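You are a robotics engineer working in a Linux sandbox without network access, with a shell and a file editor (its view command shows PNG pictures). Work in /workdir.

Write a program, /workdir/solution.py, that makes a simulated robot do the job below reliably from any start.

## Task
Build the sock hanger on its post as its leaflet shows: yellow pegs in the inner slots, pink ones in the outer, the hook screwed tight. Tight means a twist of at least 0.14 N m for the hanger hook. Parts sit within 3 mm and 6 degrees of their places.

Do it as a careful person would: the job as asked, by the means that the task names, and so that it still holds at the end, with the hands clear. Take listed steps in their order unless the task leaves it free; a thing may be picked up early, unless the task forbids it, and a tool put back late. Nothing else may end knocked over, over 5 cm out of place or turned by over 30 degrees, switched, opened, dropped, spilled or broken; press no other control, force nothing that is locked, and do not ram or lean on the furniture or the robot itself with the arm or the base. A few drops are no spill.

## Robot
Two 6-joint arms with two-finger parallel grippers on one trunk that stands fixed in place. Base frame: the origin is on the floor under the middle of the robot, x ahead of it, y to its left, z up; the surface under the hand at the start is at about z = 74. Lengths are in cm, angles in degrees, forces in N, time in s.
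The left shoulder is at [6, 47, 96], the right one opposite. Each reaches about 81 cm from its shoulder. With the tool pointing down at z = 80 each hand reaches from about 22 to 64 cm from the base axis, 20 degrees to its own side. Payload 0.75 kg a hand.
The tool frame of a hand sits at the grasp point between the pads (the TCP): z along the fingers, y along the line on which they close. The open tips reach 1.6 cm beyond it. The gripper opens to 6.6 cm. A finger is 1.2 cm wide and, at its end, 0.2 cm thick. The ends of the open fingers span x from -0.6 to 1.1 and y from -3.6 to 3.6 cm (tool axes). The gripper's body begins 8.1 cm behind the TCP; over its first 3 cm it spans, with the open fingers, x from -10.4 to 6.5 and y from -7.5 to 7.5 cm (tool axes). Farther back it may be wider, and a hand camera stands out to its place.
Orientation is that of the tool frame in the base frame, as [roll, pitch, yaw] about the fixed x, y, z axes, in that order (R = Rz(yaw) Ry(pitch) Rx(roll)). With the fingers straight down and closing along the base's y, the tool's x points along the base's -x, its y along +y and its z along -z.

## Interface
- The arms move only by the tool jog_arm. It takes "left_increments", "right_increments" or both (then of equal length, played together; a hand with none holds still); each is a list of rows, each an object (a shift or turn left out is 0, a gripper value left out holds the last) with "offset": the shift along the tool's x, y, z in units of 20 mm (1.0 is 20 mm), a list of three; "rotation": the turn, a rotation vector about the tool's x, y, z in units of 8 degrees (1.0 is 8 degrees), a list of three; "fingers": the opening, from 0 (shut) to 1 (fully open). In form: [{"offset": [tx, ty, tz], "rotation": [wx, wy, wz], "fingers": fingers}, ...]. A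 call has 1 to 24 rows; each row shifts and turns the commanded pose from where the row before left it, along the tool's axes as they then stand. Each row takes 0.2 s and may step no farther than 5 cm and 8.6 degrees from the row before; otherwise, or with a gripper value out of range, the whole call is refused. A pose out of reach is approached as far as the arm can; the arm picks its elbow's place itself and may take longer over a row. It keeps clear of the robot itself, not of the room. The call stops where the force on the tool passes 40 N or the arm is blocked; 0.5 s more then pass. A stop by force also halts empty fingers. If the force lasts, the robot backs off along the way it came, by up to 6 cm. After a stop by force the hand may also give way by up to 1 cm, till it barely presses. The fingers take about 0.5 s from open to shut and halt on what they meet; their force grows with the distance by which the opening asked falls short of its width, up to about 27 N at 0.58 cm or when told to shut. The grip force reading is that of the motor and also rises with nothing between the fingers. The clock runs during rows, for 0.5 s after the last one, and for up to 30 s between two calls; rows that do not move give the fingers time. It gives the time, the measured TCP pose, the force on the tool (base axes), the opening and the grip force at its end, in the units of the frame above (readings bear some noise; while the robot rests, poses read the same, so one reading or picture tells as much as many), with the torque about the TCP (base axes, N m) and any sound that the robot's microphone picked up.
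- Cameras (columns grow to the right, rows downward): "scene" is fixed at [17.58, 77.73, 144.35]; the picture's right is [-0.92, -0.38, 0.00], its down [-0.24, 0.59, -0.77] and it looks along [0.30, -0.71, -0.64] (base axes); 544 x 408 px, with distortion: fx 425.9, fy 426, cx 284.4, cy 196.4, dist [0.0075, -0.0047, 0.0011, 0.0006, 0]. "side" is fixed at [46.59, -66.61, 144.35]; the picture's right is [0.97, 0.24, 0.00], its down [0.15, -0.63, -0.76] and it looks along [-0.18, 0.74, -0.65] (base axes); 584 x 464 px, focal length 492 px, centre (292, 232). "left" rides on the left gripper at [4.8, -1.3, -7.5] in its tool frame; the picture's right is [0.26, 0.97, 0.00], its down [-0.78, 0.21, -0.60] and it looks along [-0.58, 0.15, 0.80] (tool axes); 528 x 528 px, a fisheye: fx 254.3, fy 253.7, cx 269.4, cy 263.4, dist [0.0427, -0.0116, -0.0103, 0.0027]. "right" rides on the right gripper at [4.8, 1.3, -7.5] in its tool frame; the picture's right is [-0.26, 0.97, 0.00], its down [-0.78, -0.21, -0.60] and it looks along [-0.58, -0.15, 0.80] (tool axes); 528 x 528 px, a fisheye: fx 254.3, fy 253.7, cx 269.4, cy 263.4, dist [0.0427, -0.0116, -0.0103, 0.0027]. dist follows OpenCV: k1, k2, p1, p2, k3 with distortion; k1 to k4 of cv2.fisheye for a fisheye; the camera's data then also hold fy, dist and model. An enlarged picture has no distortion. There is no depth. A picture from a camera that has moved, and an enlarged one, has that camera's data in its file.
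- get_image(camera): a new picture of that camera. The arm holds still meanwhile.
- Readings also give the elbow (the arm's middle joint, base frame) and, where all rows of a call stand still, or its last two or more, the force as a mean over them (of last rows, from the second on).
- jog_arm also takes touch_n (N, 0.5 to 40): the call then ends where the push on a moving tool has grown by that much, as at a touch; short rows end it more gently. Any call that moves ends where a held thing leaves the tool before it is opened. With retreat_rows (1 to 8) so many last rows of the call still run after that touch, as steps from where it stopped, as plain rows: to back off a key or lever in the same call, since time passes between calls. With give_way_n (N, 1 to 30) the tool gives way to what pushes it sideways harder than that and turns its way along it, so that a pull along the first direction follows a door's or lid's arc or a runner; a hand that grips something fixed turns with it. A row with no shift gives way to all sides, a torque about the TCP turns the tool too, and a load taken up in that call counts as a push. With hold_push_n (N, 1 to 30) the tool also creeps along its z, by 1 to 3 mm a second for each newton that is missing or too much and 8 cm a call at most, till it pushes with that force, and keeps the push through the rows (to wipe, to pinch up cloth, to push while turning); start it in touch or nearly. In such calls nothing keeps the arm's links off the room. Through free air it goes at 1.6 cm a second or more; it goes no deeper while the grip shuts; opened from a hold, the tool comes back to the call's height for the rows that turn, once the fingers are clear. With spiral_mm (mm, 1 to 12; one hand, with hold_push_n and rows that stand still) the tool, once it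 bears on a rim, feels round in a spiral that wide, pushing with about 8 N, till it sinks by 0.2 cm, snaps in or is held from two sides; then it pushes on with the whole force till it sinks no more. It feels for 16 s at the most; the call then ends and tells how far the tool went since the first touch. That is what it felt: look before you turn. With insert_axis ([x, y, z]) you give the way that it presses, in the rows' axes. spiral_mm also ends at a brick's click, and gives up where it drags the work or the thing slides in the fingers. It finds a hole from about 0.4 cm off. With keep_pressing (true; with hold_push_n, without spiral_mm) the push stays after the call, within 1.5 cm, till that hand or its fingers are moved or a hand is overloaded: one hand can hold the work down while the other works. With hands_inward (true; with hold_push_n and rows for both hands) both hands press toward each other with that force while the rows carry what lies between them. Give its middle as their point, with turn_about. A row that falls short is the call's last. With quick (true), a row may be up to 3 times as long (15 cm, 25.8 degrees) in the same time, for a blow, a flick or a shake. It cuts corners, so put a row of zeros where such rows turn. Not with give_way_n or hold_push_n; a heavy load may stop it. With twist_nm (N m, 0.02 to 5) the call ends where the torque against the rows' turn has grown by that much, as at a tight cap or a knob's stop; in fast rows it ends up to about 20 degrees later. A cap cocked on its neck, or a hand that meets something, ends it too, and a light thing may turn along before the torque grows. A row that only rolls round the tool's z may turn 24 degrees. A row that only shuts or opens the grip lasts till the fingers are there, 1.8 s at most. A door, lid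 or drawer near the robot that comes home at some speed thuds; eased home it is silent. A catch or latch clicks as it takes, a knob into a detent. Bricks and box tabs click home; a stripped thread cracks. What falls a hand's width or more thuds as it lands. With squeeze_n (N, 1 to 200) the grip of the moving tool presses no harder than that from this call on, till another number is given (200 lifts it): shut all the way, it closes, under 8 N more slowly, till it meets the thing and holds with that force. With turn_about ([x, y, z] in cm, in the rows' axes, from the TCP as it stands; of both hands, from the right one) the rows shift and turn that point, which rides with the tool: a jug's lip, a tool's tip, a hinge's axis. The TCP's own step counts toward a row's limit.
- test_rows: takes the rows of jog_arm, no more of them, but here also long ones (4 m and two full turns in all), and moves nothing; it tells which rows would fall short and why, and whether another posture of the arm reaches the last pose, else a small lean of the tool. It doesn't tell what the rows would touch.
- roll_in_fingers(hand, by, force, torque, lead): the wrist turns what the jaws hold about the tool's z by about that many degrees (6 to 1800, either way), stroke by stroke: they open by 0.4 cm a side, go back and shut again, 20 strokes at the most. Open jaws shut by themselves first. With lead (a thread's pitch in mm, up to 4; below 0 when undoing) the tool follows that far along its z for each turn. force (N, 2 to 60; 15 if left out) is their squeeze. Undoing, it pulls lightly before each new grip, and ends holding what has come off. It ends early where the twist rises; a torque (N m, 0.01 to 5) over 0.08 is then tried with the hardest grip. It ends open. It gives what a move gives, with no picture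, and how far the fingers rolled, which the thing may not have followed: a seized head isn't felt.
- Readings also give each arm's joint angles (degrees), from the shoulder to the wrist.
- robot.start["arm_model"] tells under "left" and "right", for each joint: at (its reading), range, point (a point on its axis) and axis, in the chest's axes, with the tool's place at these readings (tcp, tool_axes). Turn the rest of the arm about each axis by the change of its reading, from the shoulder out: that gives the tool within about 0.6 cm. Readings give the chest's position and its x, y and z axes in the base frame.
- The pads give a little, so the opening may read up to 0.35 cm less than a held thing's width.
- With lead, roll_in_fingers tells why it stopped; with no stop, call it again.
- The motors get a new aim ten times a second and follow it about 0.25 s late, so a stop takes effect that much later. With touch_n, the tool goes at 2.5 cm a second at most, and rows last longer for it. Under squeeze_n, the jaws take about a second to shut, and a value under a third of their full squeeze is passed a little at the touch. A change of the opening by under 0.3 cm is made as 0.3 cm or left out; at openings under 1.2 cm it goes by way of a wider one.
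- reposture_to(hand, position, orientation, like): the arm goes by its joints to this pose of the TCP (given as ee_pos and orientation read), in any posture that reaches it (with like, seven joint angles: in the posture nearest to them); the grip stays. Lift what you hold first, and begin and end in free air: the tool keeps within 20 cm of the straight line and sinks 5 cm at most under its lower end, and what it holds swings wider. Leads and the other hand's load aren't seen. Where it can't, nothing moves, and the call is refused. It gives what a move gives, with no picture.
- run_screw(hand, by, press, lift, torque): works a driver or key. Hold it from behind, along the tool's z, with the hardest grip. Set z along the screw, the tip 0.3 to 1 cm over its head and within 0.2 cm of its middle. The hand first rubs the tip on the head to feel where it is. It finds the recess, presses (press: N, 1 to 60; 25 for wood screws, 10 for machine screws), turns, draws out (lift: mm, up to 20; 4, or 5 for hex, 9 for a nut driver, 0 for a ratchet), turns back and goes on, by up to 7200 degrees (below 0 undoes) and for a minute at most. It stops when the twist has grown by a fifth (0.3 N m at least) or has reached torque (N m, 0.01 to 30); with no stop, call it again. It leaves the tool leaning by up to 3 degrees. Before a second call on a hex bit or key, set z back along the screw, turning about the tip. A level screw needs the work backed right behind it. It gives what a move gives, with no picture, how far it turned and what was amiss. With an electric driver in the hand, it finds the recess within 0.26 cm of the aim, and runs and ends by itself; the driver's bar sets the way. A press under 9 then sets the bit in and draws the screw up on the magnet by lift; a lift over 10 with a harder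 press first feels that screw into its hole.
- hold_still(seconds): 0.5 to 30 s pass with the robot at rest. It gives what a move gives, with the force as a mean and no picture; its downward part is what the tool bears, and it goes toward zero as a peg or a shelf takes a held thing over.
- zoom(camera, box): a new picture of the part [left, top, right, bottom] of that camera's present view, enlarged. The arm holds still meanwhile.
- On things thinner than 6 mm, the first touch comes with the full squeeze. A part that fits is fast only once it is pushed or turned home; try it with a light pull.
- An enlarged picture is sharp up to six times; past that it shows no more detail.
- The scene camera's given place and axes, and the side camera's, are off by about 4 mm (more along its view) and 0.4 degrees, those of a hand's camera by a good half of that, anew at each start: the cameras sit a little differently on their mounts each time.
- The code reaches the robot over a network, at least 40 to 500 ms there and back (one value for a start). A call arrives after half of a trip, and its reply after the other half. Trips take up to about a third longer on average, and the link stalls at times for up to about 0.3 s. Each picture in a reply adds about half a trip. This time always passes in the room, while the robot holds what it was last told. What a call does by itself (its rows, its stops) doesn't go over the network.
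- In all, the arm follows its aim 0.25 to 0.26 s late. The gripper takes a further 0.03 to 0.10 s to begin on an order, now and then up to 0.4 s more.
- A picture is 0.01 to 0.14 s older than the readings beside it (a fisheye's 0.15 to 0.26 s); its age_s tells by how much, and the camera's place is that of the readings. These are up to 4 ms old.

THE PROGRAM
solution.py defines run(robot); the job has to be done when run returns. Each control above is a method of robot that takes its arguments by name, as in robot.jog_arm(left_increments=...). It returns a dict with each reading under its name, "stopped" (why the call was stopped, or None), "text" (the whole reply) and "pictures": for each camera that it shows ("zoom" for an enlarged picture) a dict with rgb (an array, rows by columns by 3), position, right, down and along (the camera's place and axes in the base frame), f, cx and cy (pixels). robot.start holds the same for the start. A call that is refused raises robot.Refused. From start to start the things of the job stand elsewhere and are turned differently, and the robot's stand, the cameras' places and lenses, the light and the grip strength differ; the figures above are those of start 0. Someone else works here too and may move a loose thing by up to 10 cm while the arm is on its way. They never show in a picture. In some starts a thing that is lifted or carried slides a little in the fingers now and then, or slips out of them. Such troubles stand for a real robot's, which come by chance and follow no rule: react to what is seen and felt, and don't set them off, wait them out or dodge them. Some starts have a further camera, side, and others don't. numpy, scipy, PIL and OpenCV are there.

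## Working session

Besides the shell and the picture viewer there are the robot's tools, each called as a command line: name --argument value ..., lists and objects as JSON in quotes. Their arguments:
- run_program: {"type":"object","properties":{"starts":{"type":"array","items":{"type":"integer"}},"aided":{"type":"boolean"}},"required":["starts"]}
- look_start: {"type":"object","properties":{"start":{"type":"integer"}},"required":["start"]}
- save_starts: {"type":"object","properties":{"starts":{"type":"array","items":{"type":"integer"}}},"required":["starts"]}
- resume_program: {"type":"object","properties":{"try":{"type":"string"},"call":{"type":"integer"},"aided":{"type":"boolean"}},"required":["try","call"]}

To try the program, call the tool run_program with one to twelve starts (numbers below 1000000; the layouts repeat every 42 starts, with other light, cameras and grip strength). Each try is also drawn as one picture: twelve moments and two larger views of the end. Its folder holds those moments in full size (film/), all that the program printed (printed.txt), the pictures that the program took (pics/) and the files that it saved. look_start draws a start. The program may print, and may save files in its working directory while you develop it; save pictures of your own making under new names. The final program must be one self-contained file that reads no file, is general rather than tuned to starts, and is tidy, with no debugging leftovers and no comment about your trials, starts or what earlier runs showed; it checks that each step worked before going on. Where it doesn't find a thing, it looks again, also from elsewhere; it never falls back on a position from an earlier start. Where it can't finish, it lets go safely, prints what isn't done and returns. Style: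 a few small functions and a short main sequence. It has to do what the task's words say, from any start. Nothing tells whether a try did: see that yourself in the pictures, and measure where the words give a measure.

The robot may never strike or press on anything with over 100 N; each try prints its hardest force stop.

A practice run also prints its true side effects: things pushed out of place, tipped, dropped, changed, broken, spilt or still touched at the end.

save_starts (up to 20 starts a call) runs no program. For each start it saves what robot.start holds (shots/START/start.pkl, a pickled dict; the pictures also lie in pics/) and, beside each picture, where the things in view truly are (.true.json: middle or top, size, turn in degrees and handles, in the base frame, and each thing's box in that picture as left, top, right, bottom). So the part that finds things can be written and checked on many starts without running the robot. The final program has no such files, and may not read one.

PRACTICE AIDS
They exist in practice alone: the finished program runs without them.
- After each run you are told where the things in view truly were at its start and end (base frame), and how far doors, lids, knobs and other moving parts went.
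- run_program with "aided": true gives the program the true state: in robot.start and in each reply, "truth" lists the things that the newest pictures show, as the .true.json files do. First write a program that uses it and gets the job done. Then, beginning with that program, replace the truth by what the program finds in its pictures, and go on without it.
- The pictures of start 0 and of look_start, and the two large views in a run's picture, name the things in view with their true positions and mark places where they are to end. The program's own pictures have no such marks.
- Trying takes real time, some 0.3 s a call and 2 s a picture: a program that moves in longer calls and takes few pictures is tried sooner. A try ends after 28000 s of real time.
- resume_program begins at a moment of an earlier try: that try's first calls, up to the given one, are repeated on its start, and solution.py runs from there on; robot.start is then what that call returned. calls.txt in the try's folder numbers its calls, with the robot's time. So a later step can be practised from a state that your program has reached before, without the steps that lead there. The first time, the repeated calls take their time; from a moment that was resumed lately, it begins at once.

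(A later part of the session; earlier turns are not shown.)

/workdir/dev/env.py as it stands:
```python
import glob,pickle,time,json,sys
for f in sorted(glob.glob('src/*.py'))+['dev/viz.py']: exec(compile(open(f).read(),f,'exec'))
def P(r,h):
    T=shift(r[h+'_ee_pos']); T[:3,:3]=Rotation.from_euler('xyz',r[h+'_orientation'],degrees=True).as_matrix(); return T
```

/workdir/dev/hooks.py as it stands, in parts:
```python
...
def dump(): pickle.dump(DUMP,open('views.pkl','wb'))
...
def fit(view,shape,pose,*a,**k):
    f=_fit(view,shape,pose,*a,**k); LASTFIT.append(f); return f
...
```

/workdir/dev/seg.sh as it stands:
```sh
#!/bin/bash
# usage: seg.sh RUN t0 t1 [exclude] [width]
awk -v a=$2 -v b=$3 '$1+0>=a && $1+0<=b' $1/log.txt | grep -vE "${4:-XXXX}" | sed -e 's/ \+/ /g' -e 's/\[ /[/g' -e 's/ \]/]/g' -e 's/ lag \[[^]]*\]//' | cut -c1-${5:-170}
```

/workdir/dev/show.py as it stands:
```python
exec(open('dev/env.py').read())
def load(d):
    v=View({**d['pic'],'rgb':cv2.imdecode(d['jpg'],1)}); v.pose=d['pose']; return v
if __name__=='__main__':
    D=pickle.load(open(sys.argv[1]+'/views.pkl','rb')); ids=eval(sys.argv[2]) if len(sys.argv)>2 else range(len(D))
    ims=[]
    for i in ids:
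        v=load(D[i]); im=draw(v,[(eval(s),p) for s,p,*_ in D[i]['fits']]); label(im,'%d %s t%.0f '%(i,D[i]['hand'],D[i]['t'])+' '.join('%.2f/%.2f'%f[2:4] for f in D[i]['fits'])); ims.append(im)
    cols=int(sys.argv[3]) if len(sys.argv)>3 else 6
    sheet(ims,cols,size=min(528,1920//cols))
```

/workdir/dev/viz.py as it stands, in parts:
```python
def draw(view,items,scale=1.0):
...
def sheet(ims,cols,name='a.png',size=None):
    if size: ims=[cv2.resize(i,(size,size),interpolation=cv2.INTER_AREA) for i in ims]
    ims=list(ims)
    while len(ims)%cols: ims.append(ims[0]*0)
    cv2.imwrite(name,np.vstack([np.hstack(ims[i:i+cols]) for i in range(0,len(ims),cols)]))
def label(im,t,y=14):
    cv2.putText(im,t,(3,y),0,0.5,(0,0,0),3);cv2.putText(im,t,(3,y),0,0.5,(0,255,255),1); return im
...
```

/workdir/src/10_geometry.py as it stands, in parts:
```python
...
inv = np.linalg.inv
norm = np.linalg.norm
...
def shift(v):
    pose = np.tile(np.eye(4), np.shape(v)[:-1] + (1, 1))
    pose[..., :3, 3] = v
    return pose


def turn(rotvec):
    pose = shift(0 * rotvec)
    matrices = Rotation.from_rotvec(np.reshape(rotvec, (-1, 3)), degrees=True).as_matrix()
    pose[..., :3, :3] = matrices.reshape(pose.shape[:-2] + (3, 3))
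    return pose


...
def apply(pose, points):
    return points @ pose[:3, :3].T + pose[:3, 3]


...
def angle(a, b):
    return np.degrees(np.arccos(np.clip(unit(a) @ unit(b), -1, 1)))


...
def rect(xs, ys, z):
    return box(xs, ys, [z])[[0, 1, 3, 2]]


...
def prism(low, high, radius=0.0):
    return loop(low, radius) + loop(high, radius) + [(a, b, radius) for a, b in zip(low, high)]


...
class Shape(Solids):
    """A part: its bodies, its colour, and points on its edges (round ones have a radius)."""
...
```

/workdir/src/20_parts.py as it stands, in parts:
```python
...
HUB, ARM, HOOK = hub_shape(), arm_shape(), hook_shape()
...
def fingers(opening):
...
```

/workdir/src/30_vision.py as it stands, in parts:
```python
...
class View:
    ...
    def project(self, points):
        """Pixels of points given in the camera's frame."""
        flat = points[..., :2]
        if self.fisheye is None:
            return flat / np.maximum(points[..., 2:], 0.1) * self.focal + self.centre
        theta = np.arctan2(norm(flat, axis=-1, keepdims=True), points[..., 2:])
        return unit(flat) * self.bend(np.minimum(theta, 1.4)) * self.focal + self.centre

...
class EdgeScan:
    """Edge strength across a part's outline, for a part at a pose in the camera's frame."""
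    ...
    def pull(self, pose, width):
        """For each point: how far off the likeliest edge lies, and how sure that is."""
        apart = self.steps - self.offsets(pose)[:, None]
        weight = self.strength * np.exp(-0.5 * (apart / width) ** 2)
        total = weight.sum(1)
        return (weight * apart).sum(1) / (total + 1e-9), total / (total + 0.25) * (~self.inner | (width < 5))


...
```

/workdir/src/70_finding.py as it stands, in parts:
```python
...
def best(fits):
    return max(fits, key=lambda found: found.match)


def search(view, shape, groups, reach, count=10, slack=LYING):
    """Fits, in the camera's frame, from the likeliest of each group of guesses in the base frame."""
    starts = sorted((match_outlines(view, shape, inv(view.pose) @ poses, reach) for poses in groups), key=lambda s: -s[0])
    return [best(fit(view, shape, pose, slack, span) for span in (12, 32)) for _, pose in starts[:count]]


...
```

```bash
cd /workdir && df -h . | tail -1; du -sh runs; dev/seg.sh runs/032_start1 455 600 "LOOK|TEXT|^ *[0-9.]+ [lr] [0-9]" 200 | head -40; python dev/show.py runs/032_start1 "range(85,93)" 4; python - <<'E'
import json,glob,collections
c=collections.Counter(); h=collections.Counter()
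for s in range(42):
    seen={}
    for f in glob.glob(f'shots/{s}/pics/*.true.json'):
        d=json.load(open(f)); d=d if isinstance(d,list) else d.get('things',d)
        for t in d: seen[t['name'],tuple(t['centre'])]=t
    for t in seen.values():
        if 'arm' in t['name']: c[t['tilt']]+=1
        if 'hook' in t['name']: h[t['tilt'],t['centre'][2]]+=1
print(sorted(c.items())); print(sorted(h.items()))
E
```

```text
/dev/vda        252G  3.4G   78G   5% /
1.8G	runs
 469.3 locate HOOK n 27 m 0.41 s 0.40 mid [38.86 -3.85 76.48] moved [-0.1 1.76 -2.48] [15.5 24.8 8.5] REJECTED
 469.3 STEP pick_up None cpu 29.0
 469.3 STEP choose HOOK [39. -5.6 79.] | l tip[-0.4 0. 9.6] z[-1. 0. -0.3] x[-0.3 0. 1.] w0.8 | cost 1.6 seat [45.5 10.8 90.7] entry [-1. -0. -0.] cpu 11.4
 508.0 locate HOOK n 27 m 0.45 s 0.48 mid [42.97 10.9 96.08] moved [-3.22 -2.81 2.5] [-35.8 16.9 -6.] REJECTED
 508.0 locate HUB n 15 m 0.77 s 0.05 mid [45.42 10.88 84.76] moved [-0.06 0.06 -0.01] [-0. 0. -0.] REJECTED
 508.0 FIT past [-1.7] h 1.49 rot [1. 14.4 0.8] F [5.3, -1.1, -2.4] goal [45.47 10.82 85.67] [0. 0. 0.]
 525.1 locate HOOK n 27 m 0.52 s 0.37 mid [46.09 13.45 91.35] moved [0.27 1.03 -0.87] [2.9 -1.4 0.] REJECTED
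 525.1 locate HUB n 15 m 0.77 s 0.07 mid [45.42 10.86 84.77] moved [-0.05 0.04 -0.] [0.1 0.1 -0.] REJECTED
 525.1 FIT past [-0.38] h 0.13 rot [1. 14.2 0.3] F [-3.2, 1.7, 0.1] goal [45.47 10.82 85.67] [0. 0. 0.]
 542.7 locate HOOK n 27 m 0.46 s 0.52 mid [42.81 9.87 93.96] moved [-2.92 -1.7 2.47] [-41.8 20. -6.1] REJECTED
 542.7 locate HUB n 15 m 0.78 s 0.10 mid [45.43 10.84 84.78] moved [-0.05 0.02 0.01] [0.1 0.1 0.] REJECTED
 542.7 FIT past [0.46] h -0.60 rot [0.2 14.1 0.2] F [-2.9, 2.0, 1.0] goal [45.47 10.82 85.67] [0. 0. 0.]
 560.5 locate HOOK n 27 m 0.52 s 0.50 mid [42.09 7.13 91.7] moved [-3.61 -3.47 0.8] [-38.1 19.4 -2.] REJECTED
 560.5 locate HUB n 15 m 0.68 s 0.08 mid [45.42 10.84 84.73] moved [-0.05 0.03 -0.04] [0. -0.1 0.] REJECTED
 560.5 FIT past [0.15] h -1.24 rot [-0.1 -0. 0.4] F [-0.4, -0.4, -3.1] goal [45.47 10.82 85.67] [0. 0. 0.]
 560.5 STEP enter True cpu 41.7
 576.0 locate HOOK n 27 m 0.49 s 0.44 mid [42.34 7.49 91.96] moved [-3.46 -3.08 0.5] [-43.9 21.4 -3.5] REJECTED
 576.0 locate HUB n 15 m 0.68 s 0.09 mid [45.39 10.85 84.75] moved [-0.08 0.03 -0.02] [0. -0.1 0.] REJECTED
 576.0 FIT past [0.14] h -0.67 rot [-1. -0.2 0.4] F [2.6, -1.8, -2.5] goal [45.47 10.82 85.67] [0. 0. 0.]
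 576.0 STEP push True cpu 14.1
 594.1 locate HUB n 15 m 0.46 s 0.18 mid [45.44 10.83 84.7] moved [-0.03 0.02 -0.08] [-0.1 -0.1 0.] REJECTED
 594.1 STEP inspect None cpu 0.7
 594.1 STEP insert None cpu 71.8
 594.1 STEP truth []
 594.1 CHECKPOINT 272 hook
[(0, 14), (3, 3), (4, 1), (5, 7), (7, 1), (8, 1), (9, 72), (10, 3), (12, 1), (13, 12), (14, 1), (15, 1), (16, 1), (17, 5), (22, 1), (41, 1), (45, 2), (72, 1), (90, 23), (99, 1), (172, 1), (180, 15)]
[((0, 80.0), 1), ((85, 77.2), 4), ((92, 77.5), 29), ((93, 77.5), 1), ((99, 76.0), 3), ((99, 76.9), 3), ((108, 76.1), 1)]
```

View /workdir/a.png

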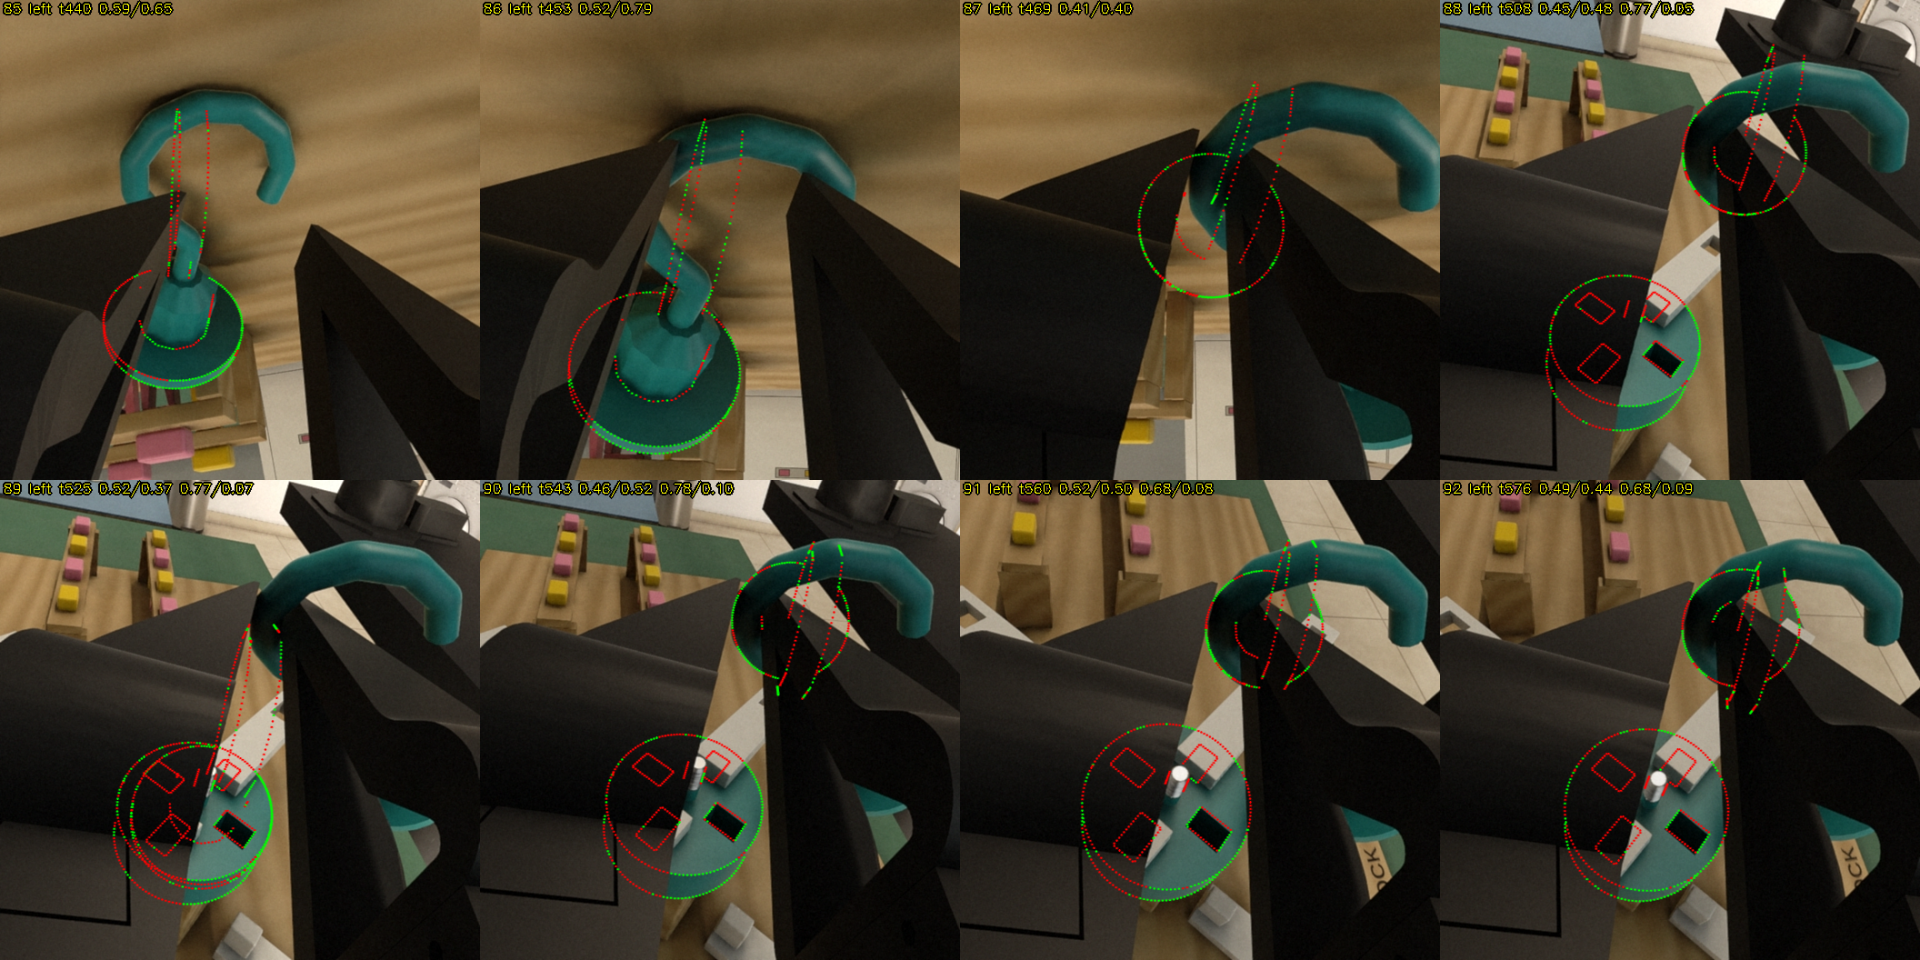

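```bash
cd /workdir && python - <<'E'
import re,glob,collections
import numpy as np
C=collections.defaultdict(list)
for f in glob.glob('runs/03[012]*/log.txt'):
    pend=[]
    for l in open(f):
        m=re.search(r'locate (\S+) n (\d+) m (\S+) s (\S+)',l)
        if m: pend.append((m[1],float(m[3]),float(m[4])))
        m=re.search(r'STEP (pick_up|hand_over|insert|stroke)( TROUBLE)?',l)
        if m:
            for i,p in enumerate(pend): C[m[1],p[0],min(i,2) if m[1] in('pick_up','hand_over') else 0].append(p[1])
            pend=[]
for k,v in sorted(C.items()): print(k,len(v),np.sort(v)[np.linspace(0,len(v)-1,min(len(v),12)).astype(int)])
E
cat dev/u11.py dev/u17.py; cat dev/viz.py
```

```text
('hand_over', 'ARM', 0) 8 [0.   0.57 0.59 0.69 0.7  0.75 0.76 0.79]
('hand_over', 'ARM', 1) 7 [0.61 0.65 0.7  0.74 0.76 0.77 0.78]
('hand_over', 'ARM', 2) 7 [0.49 0.6  0.64 0.72 0.73 0.74 0.76]
('hand_over', 'HOOK', 0) 1 [0.79]
('hand_over', 'HOOK', 1) 1 [0.78]
('hand_over', 'HOOK', 2) 1 [0.7]
('insert', 'ARM', 0) 174 [0.48 0.65 0.67 0.68 0.71 0.72 0.73 0.73 0.76 0.79 0.81 0.83]
('insert', 'HOOK', 0) 10 [0.45 0.46 0.49 0.52 0.52 0.71 0.77 0.78 0.78 0.8 ]
('insert', 'HUB', 0) 206 [0.25 0.59 0.68 0.71 0.74 0.76 0.77 0.79 0.79 0.8  0.82 0.85]
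('pick_up', 'ARM', 0) 24 [0.19 0.6  0.72 0.75 0.76 0.77 0.79 0.8  0.8  0.81 0.82 0.84]
('pick_up', 'ARM', 1) 22 [0.58 0.66 0.71 0.75 0.77 0.79 0.79 0.79 0.81 0.81 0.82 0.83]
('pick_up', 'ARM', 2) 22 [0.46 0.61 0.64 0.67 0.7  0.74 0.76 0.77 0.78 0.79 0.8  0.81]
('pick_up', 'HOOK', 0) 6 [0.17 0.19 0.2  0.23 0.59 0.79]
('pick_up', 'HOOK', 1) 2 [0.52 0.73]
('pick_up', 'HOOK', 2) 2 [0.41 0.79]
('stroke', 'HOOK', 0) 28 [0.2  0.24 0.24 0.25 0.26 0.28 0.52 0.75 0.77 0.77 0.78 0.79]
# offline planning on surveyed states
exec(open('dev/env.py').read())
import os; os.chdir('/tmp'); exec(open('/workdir/dev/hooks.py').read()); os.chdir('/workdir')
def say(*a): print(' '.join(' '.join(map(str,a)).split()).replace('[ ','[').replace(' ]',']'),flush=True)
def offline(f):
    st=pickle.load(open(f,'rb')); s=int(f.split('start')[1].split('/')[0])
    class R: start=pickle.load(open(f'shots/{s%42}/start.pkl','rb'))
    sc,ex=restore(R,st)
    for h in sc.hands: h.joints=h.target=h.home; h.pose=h.pose_at(h.home)
    sc.parts=[p if p.seated else new_part(sc,p.shape,p.pose) for p in sc.parts]
    return sc
def first_state(run): return min(glob.glob(run+'/state_*.pkl'),key=lambda f:int(f.split('_')[-1][:-4]))
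if __name__=='__main__':
  for s in eval(sys.argv[1]):
    sc=offline(first_state(sorted(r for r in glob.glob(f'runs/*_start{s}') if glob.glob(r+'/state_*.pkl') and r>='runs/020' and (r.startswith('runs/020') or 'STEP missing' in open(r+'/log.txt').read()))[-1])); print('START',s,sc.hub.pose[:3,3])
    for shape in ([ARM]*4+[HOOK]+[PEGS['yellow']]*4+[PEGS['pink']]*4)[:int(sys.argv[2]) if sys.argv[2:] else 13]:
        try: part,chain,f=choose(sc,shape)
        except Trouble: continue
        part.pose,part.seated=f.goal,True
__name__='x'; exec(open('dev/u11.py').read())
from collections import Counter
def why(sc,p):
    h=sc.hands[0] if p.shape is ARM else sc.hands[1]; m=apply(p.pose,p.shape.middle); out=unit((m-h.shoulder)*[1,1,0])
    print('mid',m.round(1),'r',norm((m-h.shoulder)[:2]).round(1),'x',p.pose[:3,0].round(2),'z',p.pose[:3,2].round(2),'x.out',(p.pose[:3,0]@out).round(2),'board',apply(inv(sc.board),m).round(1))
    res=[]; c=Counter()
    for g in grasps(p.shape,0.9):
        tool=p.pose@g.pose; T=np.array([tool@shift(-b*Z) for b in (0.3,1.5,BACK)]+[shift(4*Z)@tool]); J=h.joints_for(T); st=strain(J)
        if st.max()==NEVER:
            c['strain']+=1
            if tool[2,2]>-0.3: continue
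        rooms=[min((clearance(h.bodies(j,g.opening)[:3],[o],1),k) for k,o in enumerate(sc.things([p]))) for j in h.joints_for(T[:1])] if st[0]<NEVER else [(clearance(gripper(T[0],g.opening),sc.things([p]),1),-1)]
        lo=np.maximum(LOW+5,[-90,-90,30,-180,13,-180]); viol=np.maximum(lo-J,J-(HIGH-5)).max(0)
        res.append((max(viol.max(),0)/10+max(0,0.2-rooms[0][0])*3,gname(h,g),g.risk,J[0].round(),viol.round().clip(0),rooms[0]))
    for r in sorted(res,key=lambda r:r[0])[:int(sys.argv[2])]: say('  ',*[round(float(x),2) if isinstance(x,float) else x for x in r])
for s in eval(sys.argv[1]):
    sc=offline(first_state(sorted(r for r in glob.glob(f'runs/*_start{s}') if glob.glob(r+'/state_*.pkl') and r>='runs/020' and (r.startswith('runs/020') or 'STEP missing' in open(r+'/log.txt').read()))[-1]))
    for p in sc.parts:
        if p.shape is ARM:
            n=[sum(pick_cost(sc,h,p,g)<NEVER for h in sc.hands for g in grasps(ARM,sp)) for sp in SPARES]
            print(s,n)
            if not n[1]: why(sc,p)
def draw(view,items,scale=1.0):
    im=cv2.resize(np.ascontiguousarray(view.rgb[:,:,::-1]),None,fx=scale,fy=scale,interpolation=cv2.INTER_CUBIC)
    for shape,pose,*col in items:
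        sc=EdgeScan(view,shape,pose,4,most=3000)
        if not sc.share: continue
        miss,sure=sc.pull(pose,1.0)
        for p,m,s in zip(sc.pixels,miss,sure):
            c=col[0] if col else ((0,255,0) if s>0.4 and abs(m)<0.7 else (0,0,255))
            cv2.circle(im,tuple(((p+0.5)*scale*16-8).astype(int)),10,c,-1,cv2.LINE_AA,4)
    return im
def sheet(ims,cols,name='a.png',size=None):
    if size: ims=[cv2.resize(i,(size,size),interpolation=cv2.INTER_AREA) for i in ims]
    ims=list(ims)
    while len(ims)%cols: ims.append(ims[0]*0)
    cv2.imwrite(name,np.vstack([np.hstack(ims[i:i+cols]) for i in range(0,len(ims),cols)]))
def label(im,t,y=14):
    cv2.putText(im,t,(3,y),0,0.5,(0,0,0),3);cv2.putText(im,t,(3,y),0,0.5,(0,255,255),1); return im
np.set_printoptions(precision=2,suppress=True,linewidth=200)
```

```bash
cd /workdir && cp -r src old/src_032 && cat > dev/u18.py <<'E'
__name__='x'; exec(open('dev/show.py').read())
ten=((1.3, 2.9), (-0.5, 0.5))
TENON=Shape('white',ARM.corners,prism(rect(*ten,-2.0),rect(*ten,0)),0.07)
FLIP=shift(Z)@turn(180*X)
def evidence(view,pose):
    scan=EdgeScan(view,TENON,pose,5)
    if not scan.share: return 0
    miss,sure=scan.pull(pose,1.5)
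    return (sure*(abs(miss)<1.5)-0.4).sum()
n=0
for f in sorted(glob.glob('runs/020*/views.pkl')+glob.glob('runs/03[12]*/views.pkl')):
    D=pickle.load(open(f,'rb'))
    for i,d in enumerate(D):
        for s,p,m,sh,*_ in d['fits']:
            if s!='ARM' or m<0.58 or not d['truth']: continue
            T=d['pose']@p; c=apply(T,ARM.middle); ts=[t for t in d['truth'] if 'hanger arm' in t['name'] and norm(c-t['centre'])<2.5]
            if not ts: continue
            t=min(ts,key=lambda t:norm(c-t['centre']))
            if 45<t['tilt']<135 or c[2]>82: continue
            v=load(d); v.screens=[(fingers(round(d['opening'],1)),inv(d['mount']),0.06)]
            g=fit(v,ARM,p@FLIP,(0.5,4),8); e=evidence(v,p),evidence(v,g.pose)
            right=abs(angle(T[:3,2],Z)-t['tilt'])<60
            good,bad=e if right else e[::-1]; n+=1
            if not right or good-bad<15: print(f[5:16],i,'true',t['tilt'],'fit %.0f'%angle(T[:3,2],Z),'ok' if right else 'WRONG','m %.2f flipped %.2f'%(m,g.match),'good %.0f bad %.0f'%(good,bad))
print(n)
E
python dev/u18.py
```

```text
020_start0/ 19 true 9 fit 170 WRONG m 0.83 flipped 0.82 good 0 bad 0
020_start0/ 36 true 9 fit 172 WRONG m 0.71 flipped 0.78 good 45 bad -4
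020_start7/ 20 true 9 fit 21 ok m 0.78 flipped 0.74 good 0 bad 0
020_start8/ 15 true 45 fit 5 ok m 0.65 flipped 0.59 good 0 bad 2
020_start8/ 17 true 9 fit 8 ok m 0.82 flipped 0.82 good 0 bad 0
031_start1/ 16 true 180 fit 9 WRONG m 0.80 flipped 0.74 good 50 bad 0
031_start1/ 29 true 9 fit 9 ok m 0.84 flipped 0.77 good 0 bad -3
031_start1/ 30 true 9 fit 177 WRONG m 0.81 flipped 0.81 good 0 bad 0
031_start3/ 18 true 9 fit 170 WRONG m 0.85 flipped 0.84 good 0 bad 0
031_start3/ 33 true 9 fit 10 ok m 0.83 flipped 0.65 good 0 bad 3
031_start3/ 61 true 9 fit 9 ok m 0.83 flipped 0.75 good 0 bad -6
031_start3/ 72 true 0 fit 1 ok m 0.70 flipped 0.68 good 0 bad -12
031_start4/ 27 true 9 fit 11 ok m 0.84 flipped 0.82 good 0 bad 0
031_start4/ 50 true 9 fit 9 ok m 0.84 flipped 0.75 good 0 bad -7
031_start4/ 52 true 9 fit 9 ok m 0.81 flipped 0.65 good 0 bad 30
031_start4/ 85 true 17 fit 17 ok m 0.58 flipped 0.56 good 0 bad -13
031_start4/ 86 true 17 fit 7 ok m 0.61 flipped 0.51 good 0 bad -9
031_start5/ 17 true 13 fit 167 WRONG m 0.71 flipped 0.75 good 47 bad -24
032_start1/ 16 true 180 fit 13 WRONG m 0.81 flipped 0.74 good 41 bad 0
032_start1/ 31 true 9 fit 9 ok m 0.84 flipped 0.76 good 0 bad -3
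032_start1/ 66 true 9 fit 9 ok m 0.77 flipped 0.75 good 19 bad 21
032_start1/ 73 true 180 fit 18 WRONG m 0.66 flipped 0.63 good -5 bad 0
032_start1/ 74 true 180 fit 2 WRONG m 0.70 flipped 0.73 good 67 bad 9
032_start1/ 75 true 179 fit 3 WRONG m 0.77 flipped 0.69 good 58 bad 0
032_start7/ 18 true 3 fit 2 ok m 0.84 flipped 0.83 good 0 bad 0
032_start7/ 19 true 9 fit 23 ok m 0.78 flipped 0.74 good 0 bad 0
032_start7/ 31 true 3 fit 3 ok m 0.84 flipped 0.82 good 0 bad 6
032_start7/ 38 true 3 fit 3 ok m 0.82 flipped 0.81 good 13 bad 0
032_start7/ 104 true 3 fit 2 ok m 0.84 flipped 0.82 good 0 bad 13
032_start7/ 118 true 3 fit 3 ok m 0.84 flipped 0.81 good 0 bad 14
144
```

```bash
cd /workdir && cat > dev/u19.py <<'E'
__name__='x'; exec(open('dev/show.py').read())
ten=((1.3, 2.9), (-0.5, 0.5))
TENON=Shape('white',ARM.corners,prism(rect(*ten,-2.0),rect(*ten,0)),0.07)
FLIP=shift(Z)@turn(180*X)
ims=[]
for r,i in (('020_start0',19),('031_start1',30),('031_start3',18),('031_start4',52),('032_start1',66),('032_start1',73),('032_start7',104),('032_start1',16)):
    d=pickle.load(open(f'runs/{r}/views.pkl','rb'))[i]; v=load(d); p=[f for f in d['fits'] if f[0]=='ARM'][0][1]
    v.screens=[(fingers(round(d['opening'],1)),inv(d['mount']),0.06)]
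    g=fit(v,ARM,p@FLIP,(0.5,4),8)
    c=v.project(apply(p,np.array([2.1,0,0.5]))); print(r,i,c)
    for q in (p,g.pose):
        im=draw(v,[(TENON,q)],2); im=cv2.getRectSubPix(im,(300,300),tuple(map(float,2*c))); ims.append(label(im,r+' %d'%i))
sheet(ims,4)
E
python dev/u19.py
```

```text
020_start0 19 [330.45 532.53]
031_start1 30 [-18.91 277.03]
031_start3 18 [430.16 247.75]
031_start4 52 [ 54.19 437.43]
032_start1 66 [288.18 148.08]
032_start1 73 [116.3  436.25]
032_start7 104 [148.4  285.61]
032_start1 16 [293.74 376.23]
```

View /workdir/a.png

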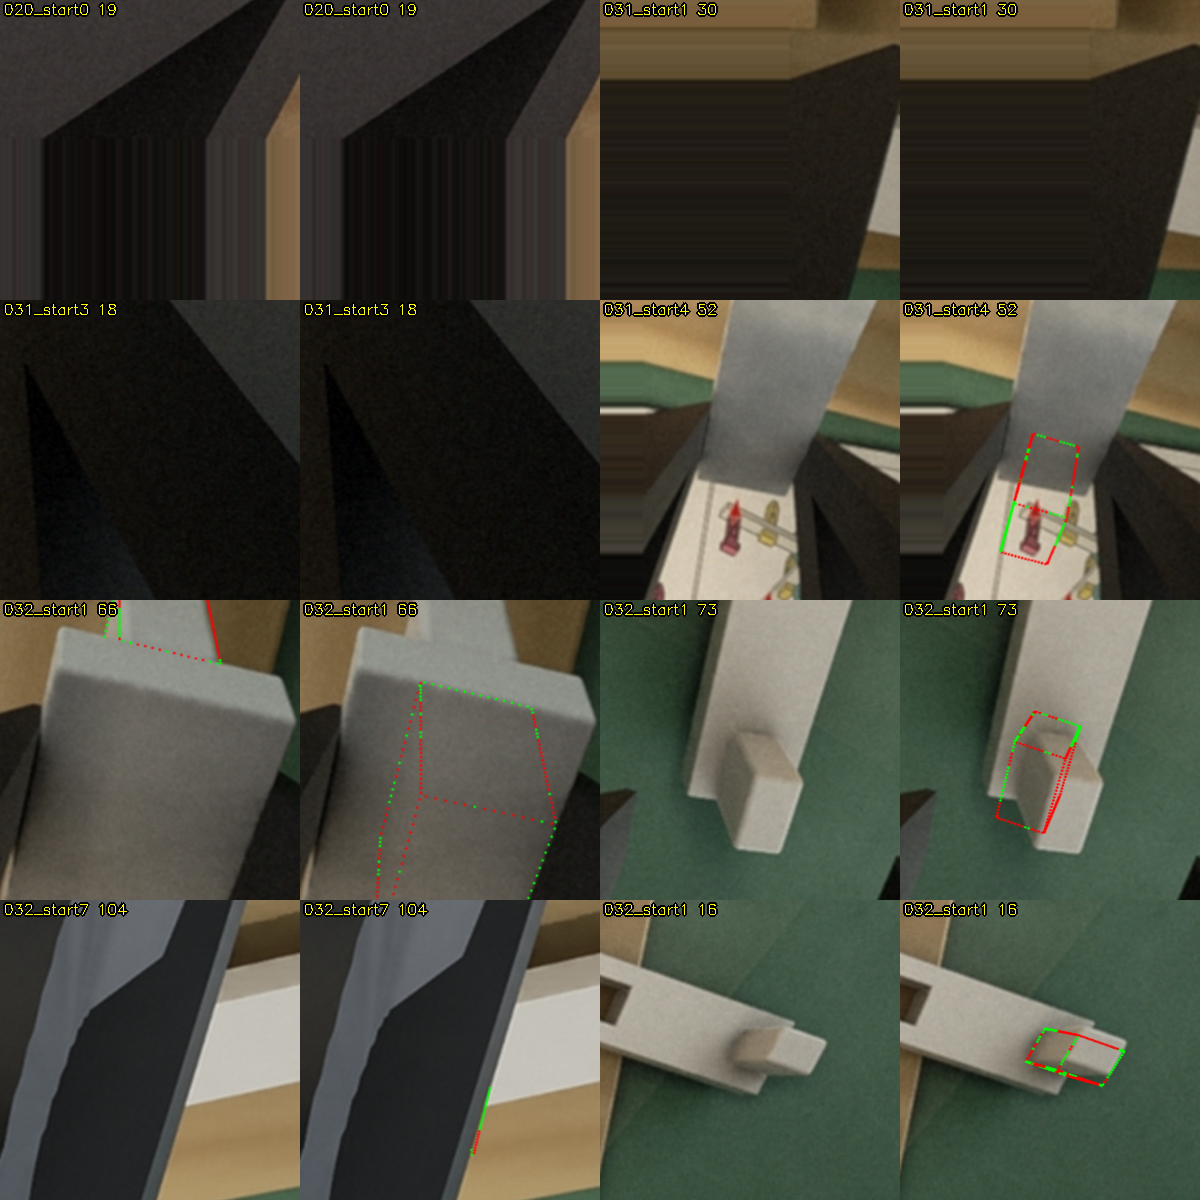

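```bash
cd /workdir && cat > dev/u18.py <<'E'
__name__='x'; exec(open('dev/show.py').read())
ten=((1.3, 2.9), (-0.5, 0.5))
TENON=Shape('white',ARM.corners,prism(rect(*ten,-2.0),rect(*ten,0))[:4]+prism(rect(*ten,-2.0),rect(*ten,0))[8:],0.07)
FLIP=shift(Z)@turn(180*X)
def evidence(view,pose):
    scan=EdgeScan(view,TENON,pose,5)
    if not scan.share: return 0,0
    miss,sure=scan.pull(pose,1.0)
    return (sure*(abs(miss)<0.8)).sum(),len(miss)
def bestroll(v,p):
    fs=[fit(v,ARM,p@shift(.5*Z)@turn(r*X)@shift(-.5*Z),(0.5,4),span) for r in range(-18,19,6) for span in (8,16)]
    m=best(fs).match
    return max(((f.match,)+evidence(v,f.pose) for f in fs if f.match>m-0.05),key=lambda e:e[1]-0.45*e[2])
R=[]
for f in sorted(glob.glob('runs/020*/views.pkl')+glob.glob('runs/03[12]*/views.pkl')):
    D=pickle.load(open(f,'rb'))
    for i,d in enumerate(D):
        for s,p,m,sh,*_ in d['fits']:
            if s!='ARM' or m<0.58 or not d['truth']: continue
            T=d['pose']@p; c=apply(T,ARM.middle); ts=[t for t in d['truth'] if 'hanger arm' in t['name'] and norm(c-t['centre'])<2.5]
            if not ts: continue
            t=min(ts,key=lambda t:norm(c-t['centre']))
            if 60<t['tilt']<120 or 83<c[2]<89: continue
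            v=load(d); v.screens=[(fingers(round(d['opening'],1)),inv(d['mount']),0.06)]
            e=bestroll(v,p),bestroll(v,p@FLIP)
            right=abs(angle(T[:3,2],Z)-t['tilt'])<60
            R.append((f[5:16],i,t['tilt'],right,*(e if right else e[::-1])))
pickle.dump(R,open('/tmp/R.pkl','wb'))
for base in (0.4,0.45,0.5,0.55):
    dd=np.array([g[1]-base*g[2]-b[1]+base*b[2] for *_,g,b in R]); inv_=np.array([r[2]>90 for r in R])
    print(base,'upright',np.percentile(dd[~inv_],[0,2,5,10,25,50]).round(),'inverted',np.sort(dd[inv_]).round()[:14])
for r in R:
    g,b=r[-2:]
    if not r[3] or g[1]-.5*g[2]-b[1]+.5*b[2]<0: print(r[:4],np.array(g),np.array(b))
E
time python dev/u18.py
```

```text
0.4 upright [-10.  -1.   0.  12.  26.  44.] inverted [ 4.  6.  6. 11. 20. 24. 29. 32. 33. 46. 48. 50. 51. 84.]
0.45 upright [-9. -1.  0. 12. 32. 48.] inverted [-4.  3.  3.  7. 16. 20. 23. 24. 24. 38. 40. 42. 43. 79.]
0.5 upright [-7. -1.  0. 13. 38. 52.] inverted [-12.   0.   0.   3.  12.  16.  16.  16.  16.  30.  32.  34.  35.  75.]
0.55 upright [-6. -1.  0. 11. 42. 57.] inverted [-20.  -3.  -3.  -1.   8.   8.   8.  10.  12.  22.  24.  26.  27.  70.]
('020_start0/', 19, 9, np.False_) [0.81 0.   0.  ] [0.81 0.   0.  ]
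('020_start0/', 36, 9, np.False_) [  0.78  68.58 106.  ] [  0.7   50.68 163.  ]
('031_start1/', 16, 180, np.False_) [  0.75 116.07 162.  ] [0.78 0.   0.  ]
('031_start1/', 30, 9, np.False_) [0.81 0.   0.  ] [0.79 0.   0.  ]
('031_start3/', 18, 9, np.False_) [0.79 0.   0.  ] [0.81 0.   0.  ]
('031_start5/', 17, 13, np.False_) [ 0.75 69.03 98.  ] [  0.69  33.26 162.  ]
('032_start1/', 16, 180, np.False_) [  0.75  97.17 162.  ] [0.75 0.   0.  ]
('032_start1/', 73, 180, np.False_) [  0.76 111.11 162.  ] [0.74 0.   0.  ]
('032_start1/', 74, 180, np.False_) [  0.74  99.6  161.  ] [ 0.71 18.75 32.  ]
('032_start1/', 75, 179, np.False_) [  0.74  97.35 162.  ] [0.75 0.   0.  ]
('032_start1/', 76, 165, np.False_) [  0.62  68.88 162.  ] [0.7 0.  0. ]
('032_start7/', 31, 3, np.True_) [0.84 0.   0.  ] [ 0.84 13.52 17.  ]
('032_start7/', 104, 3, np.True_) [0.84 0.   0.  ] [ 0.83 23.18 32.  ]
('032_start7/', 118, 3, np.True_) [0.84 0.   0.  ] [ 0.82 21.41 32.  ]
real	1m18.917s
user	1m17.452s
sys	0m0.170s
```

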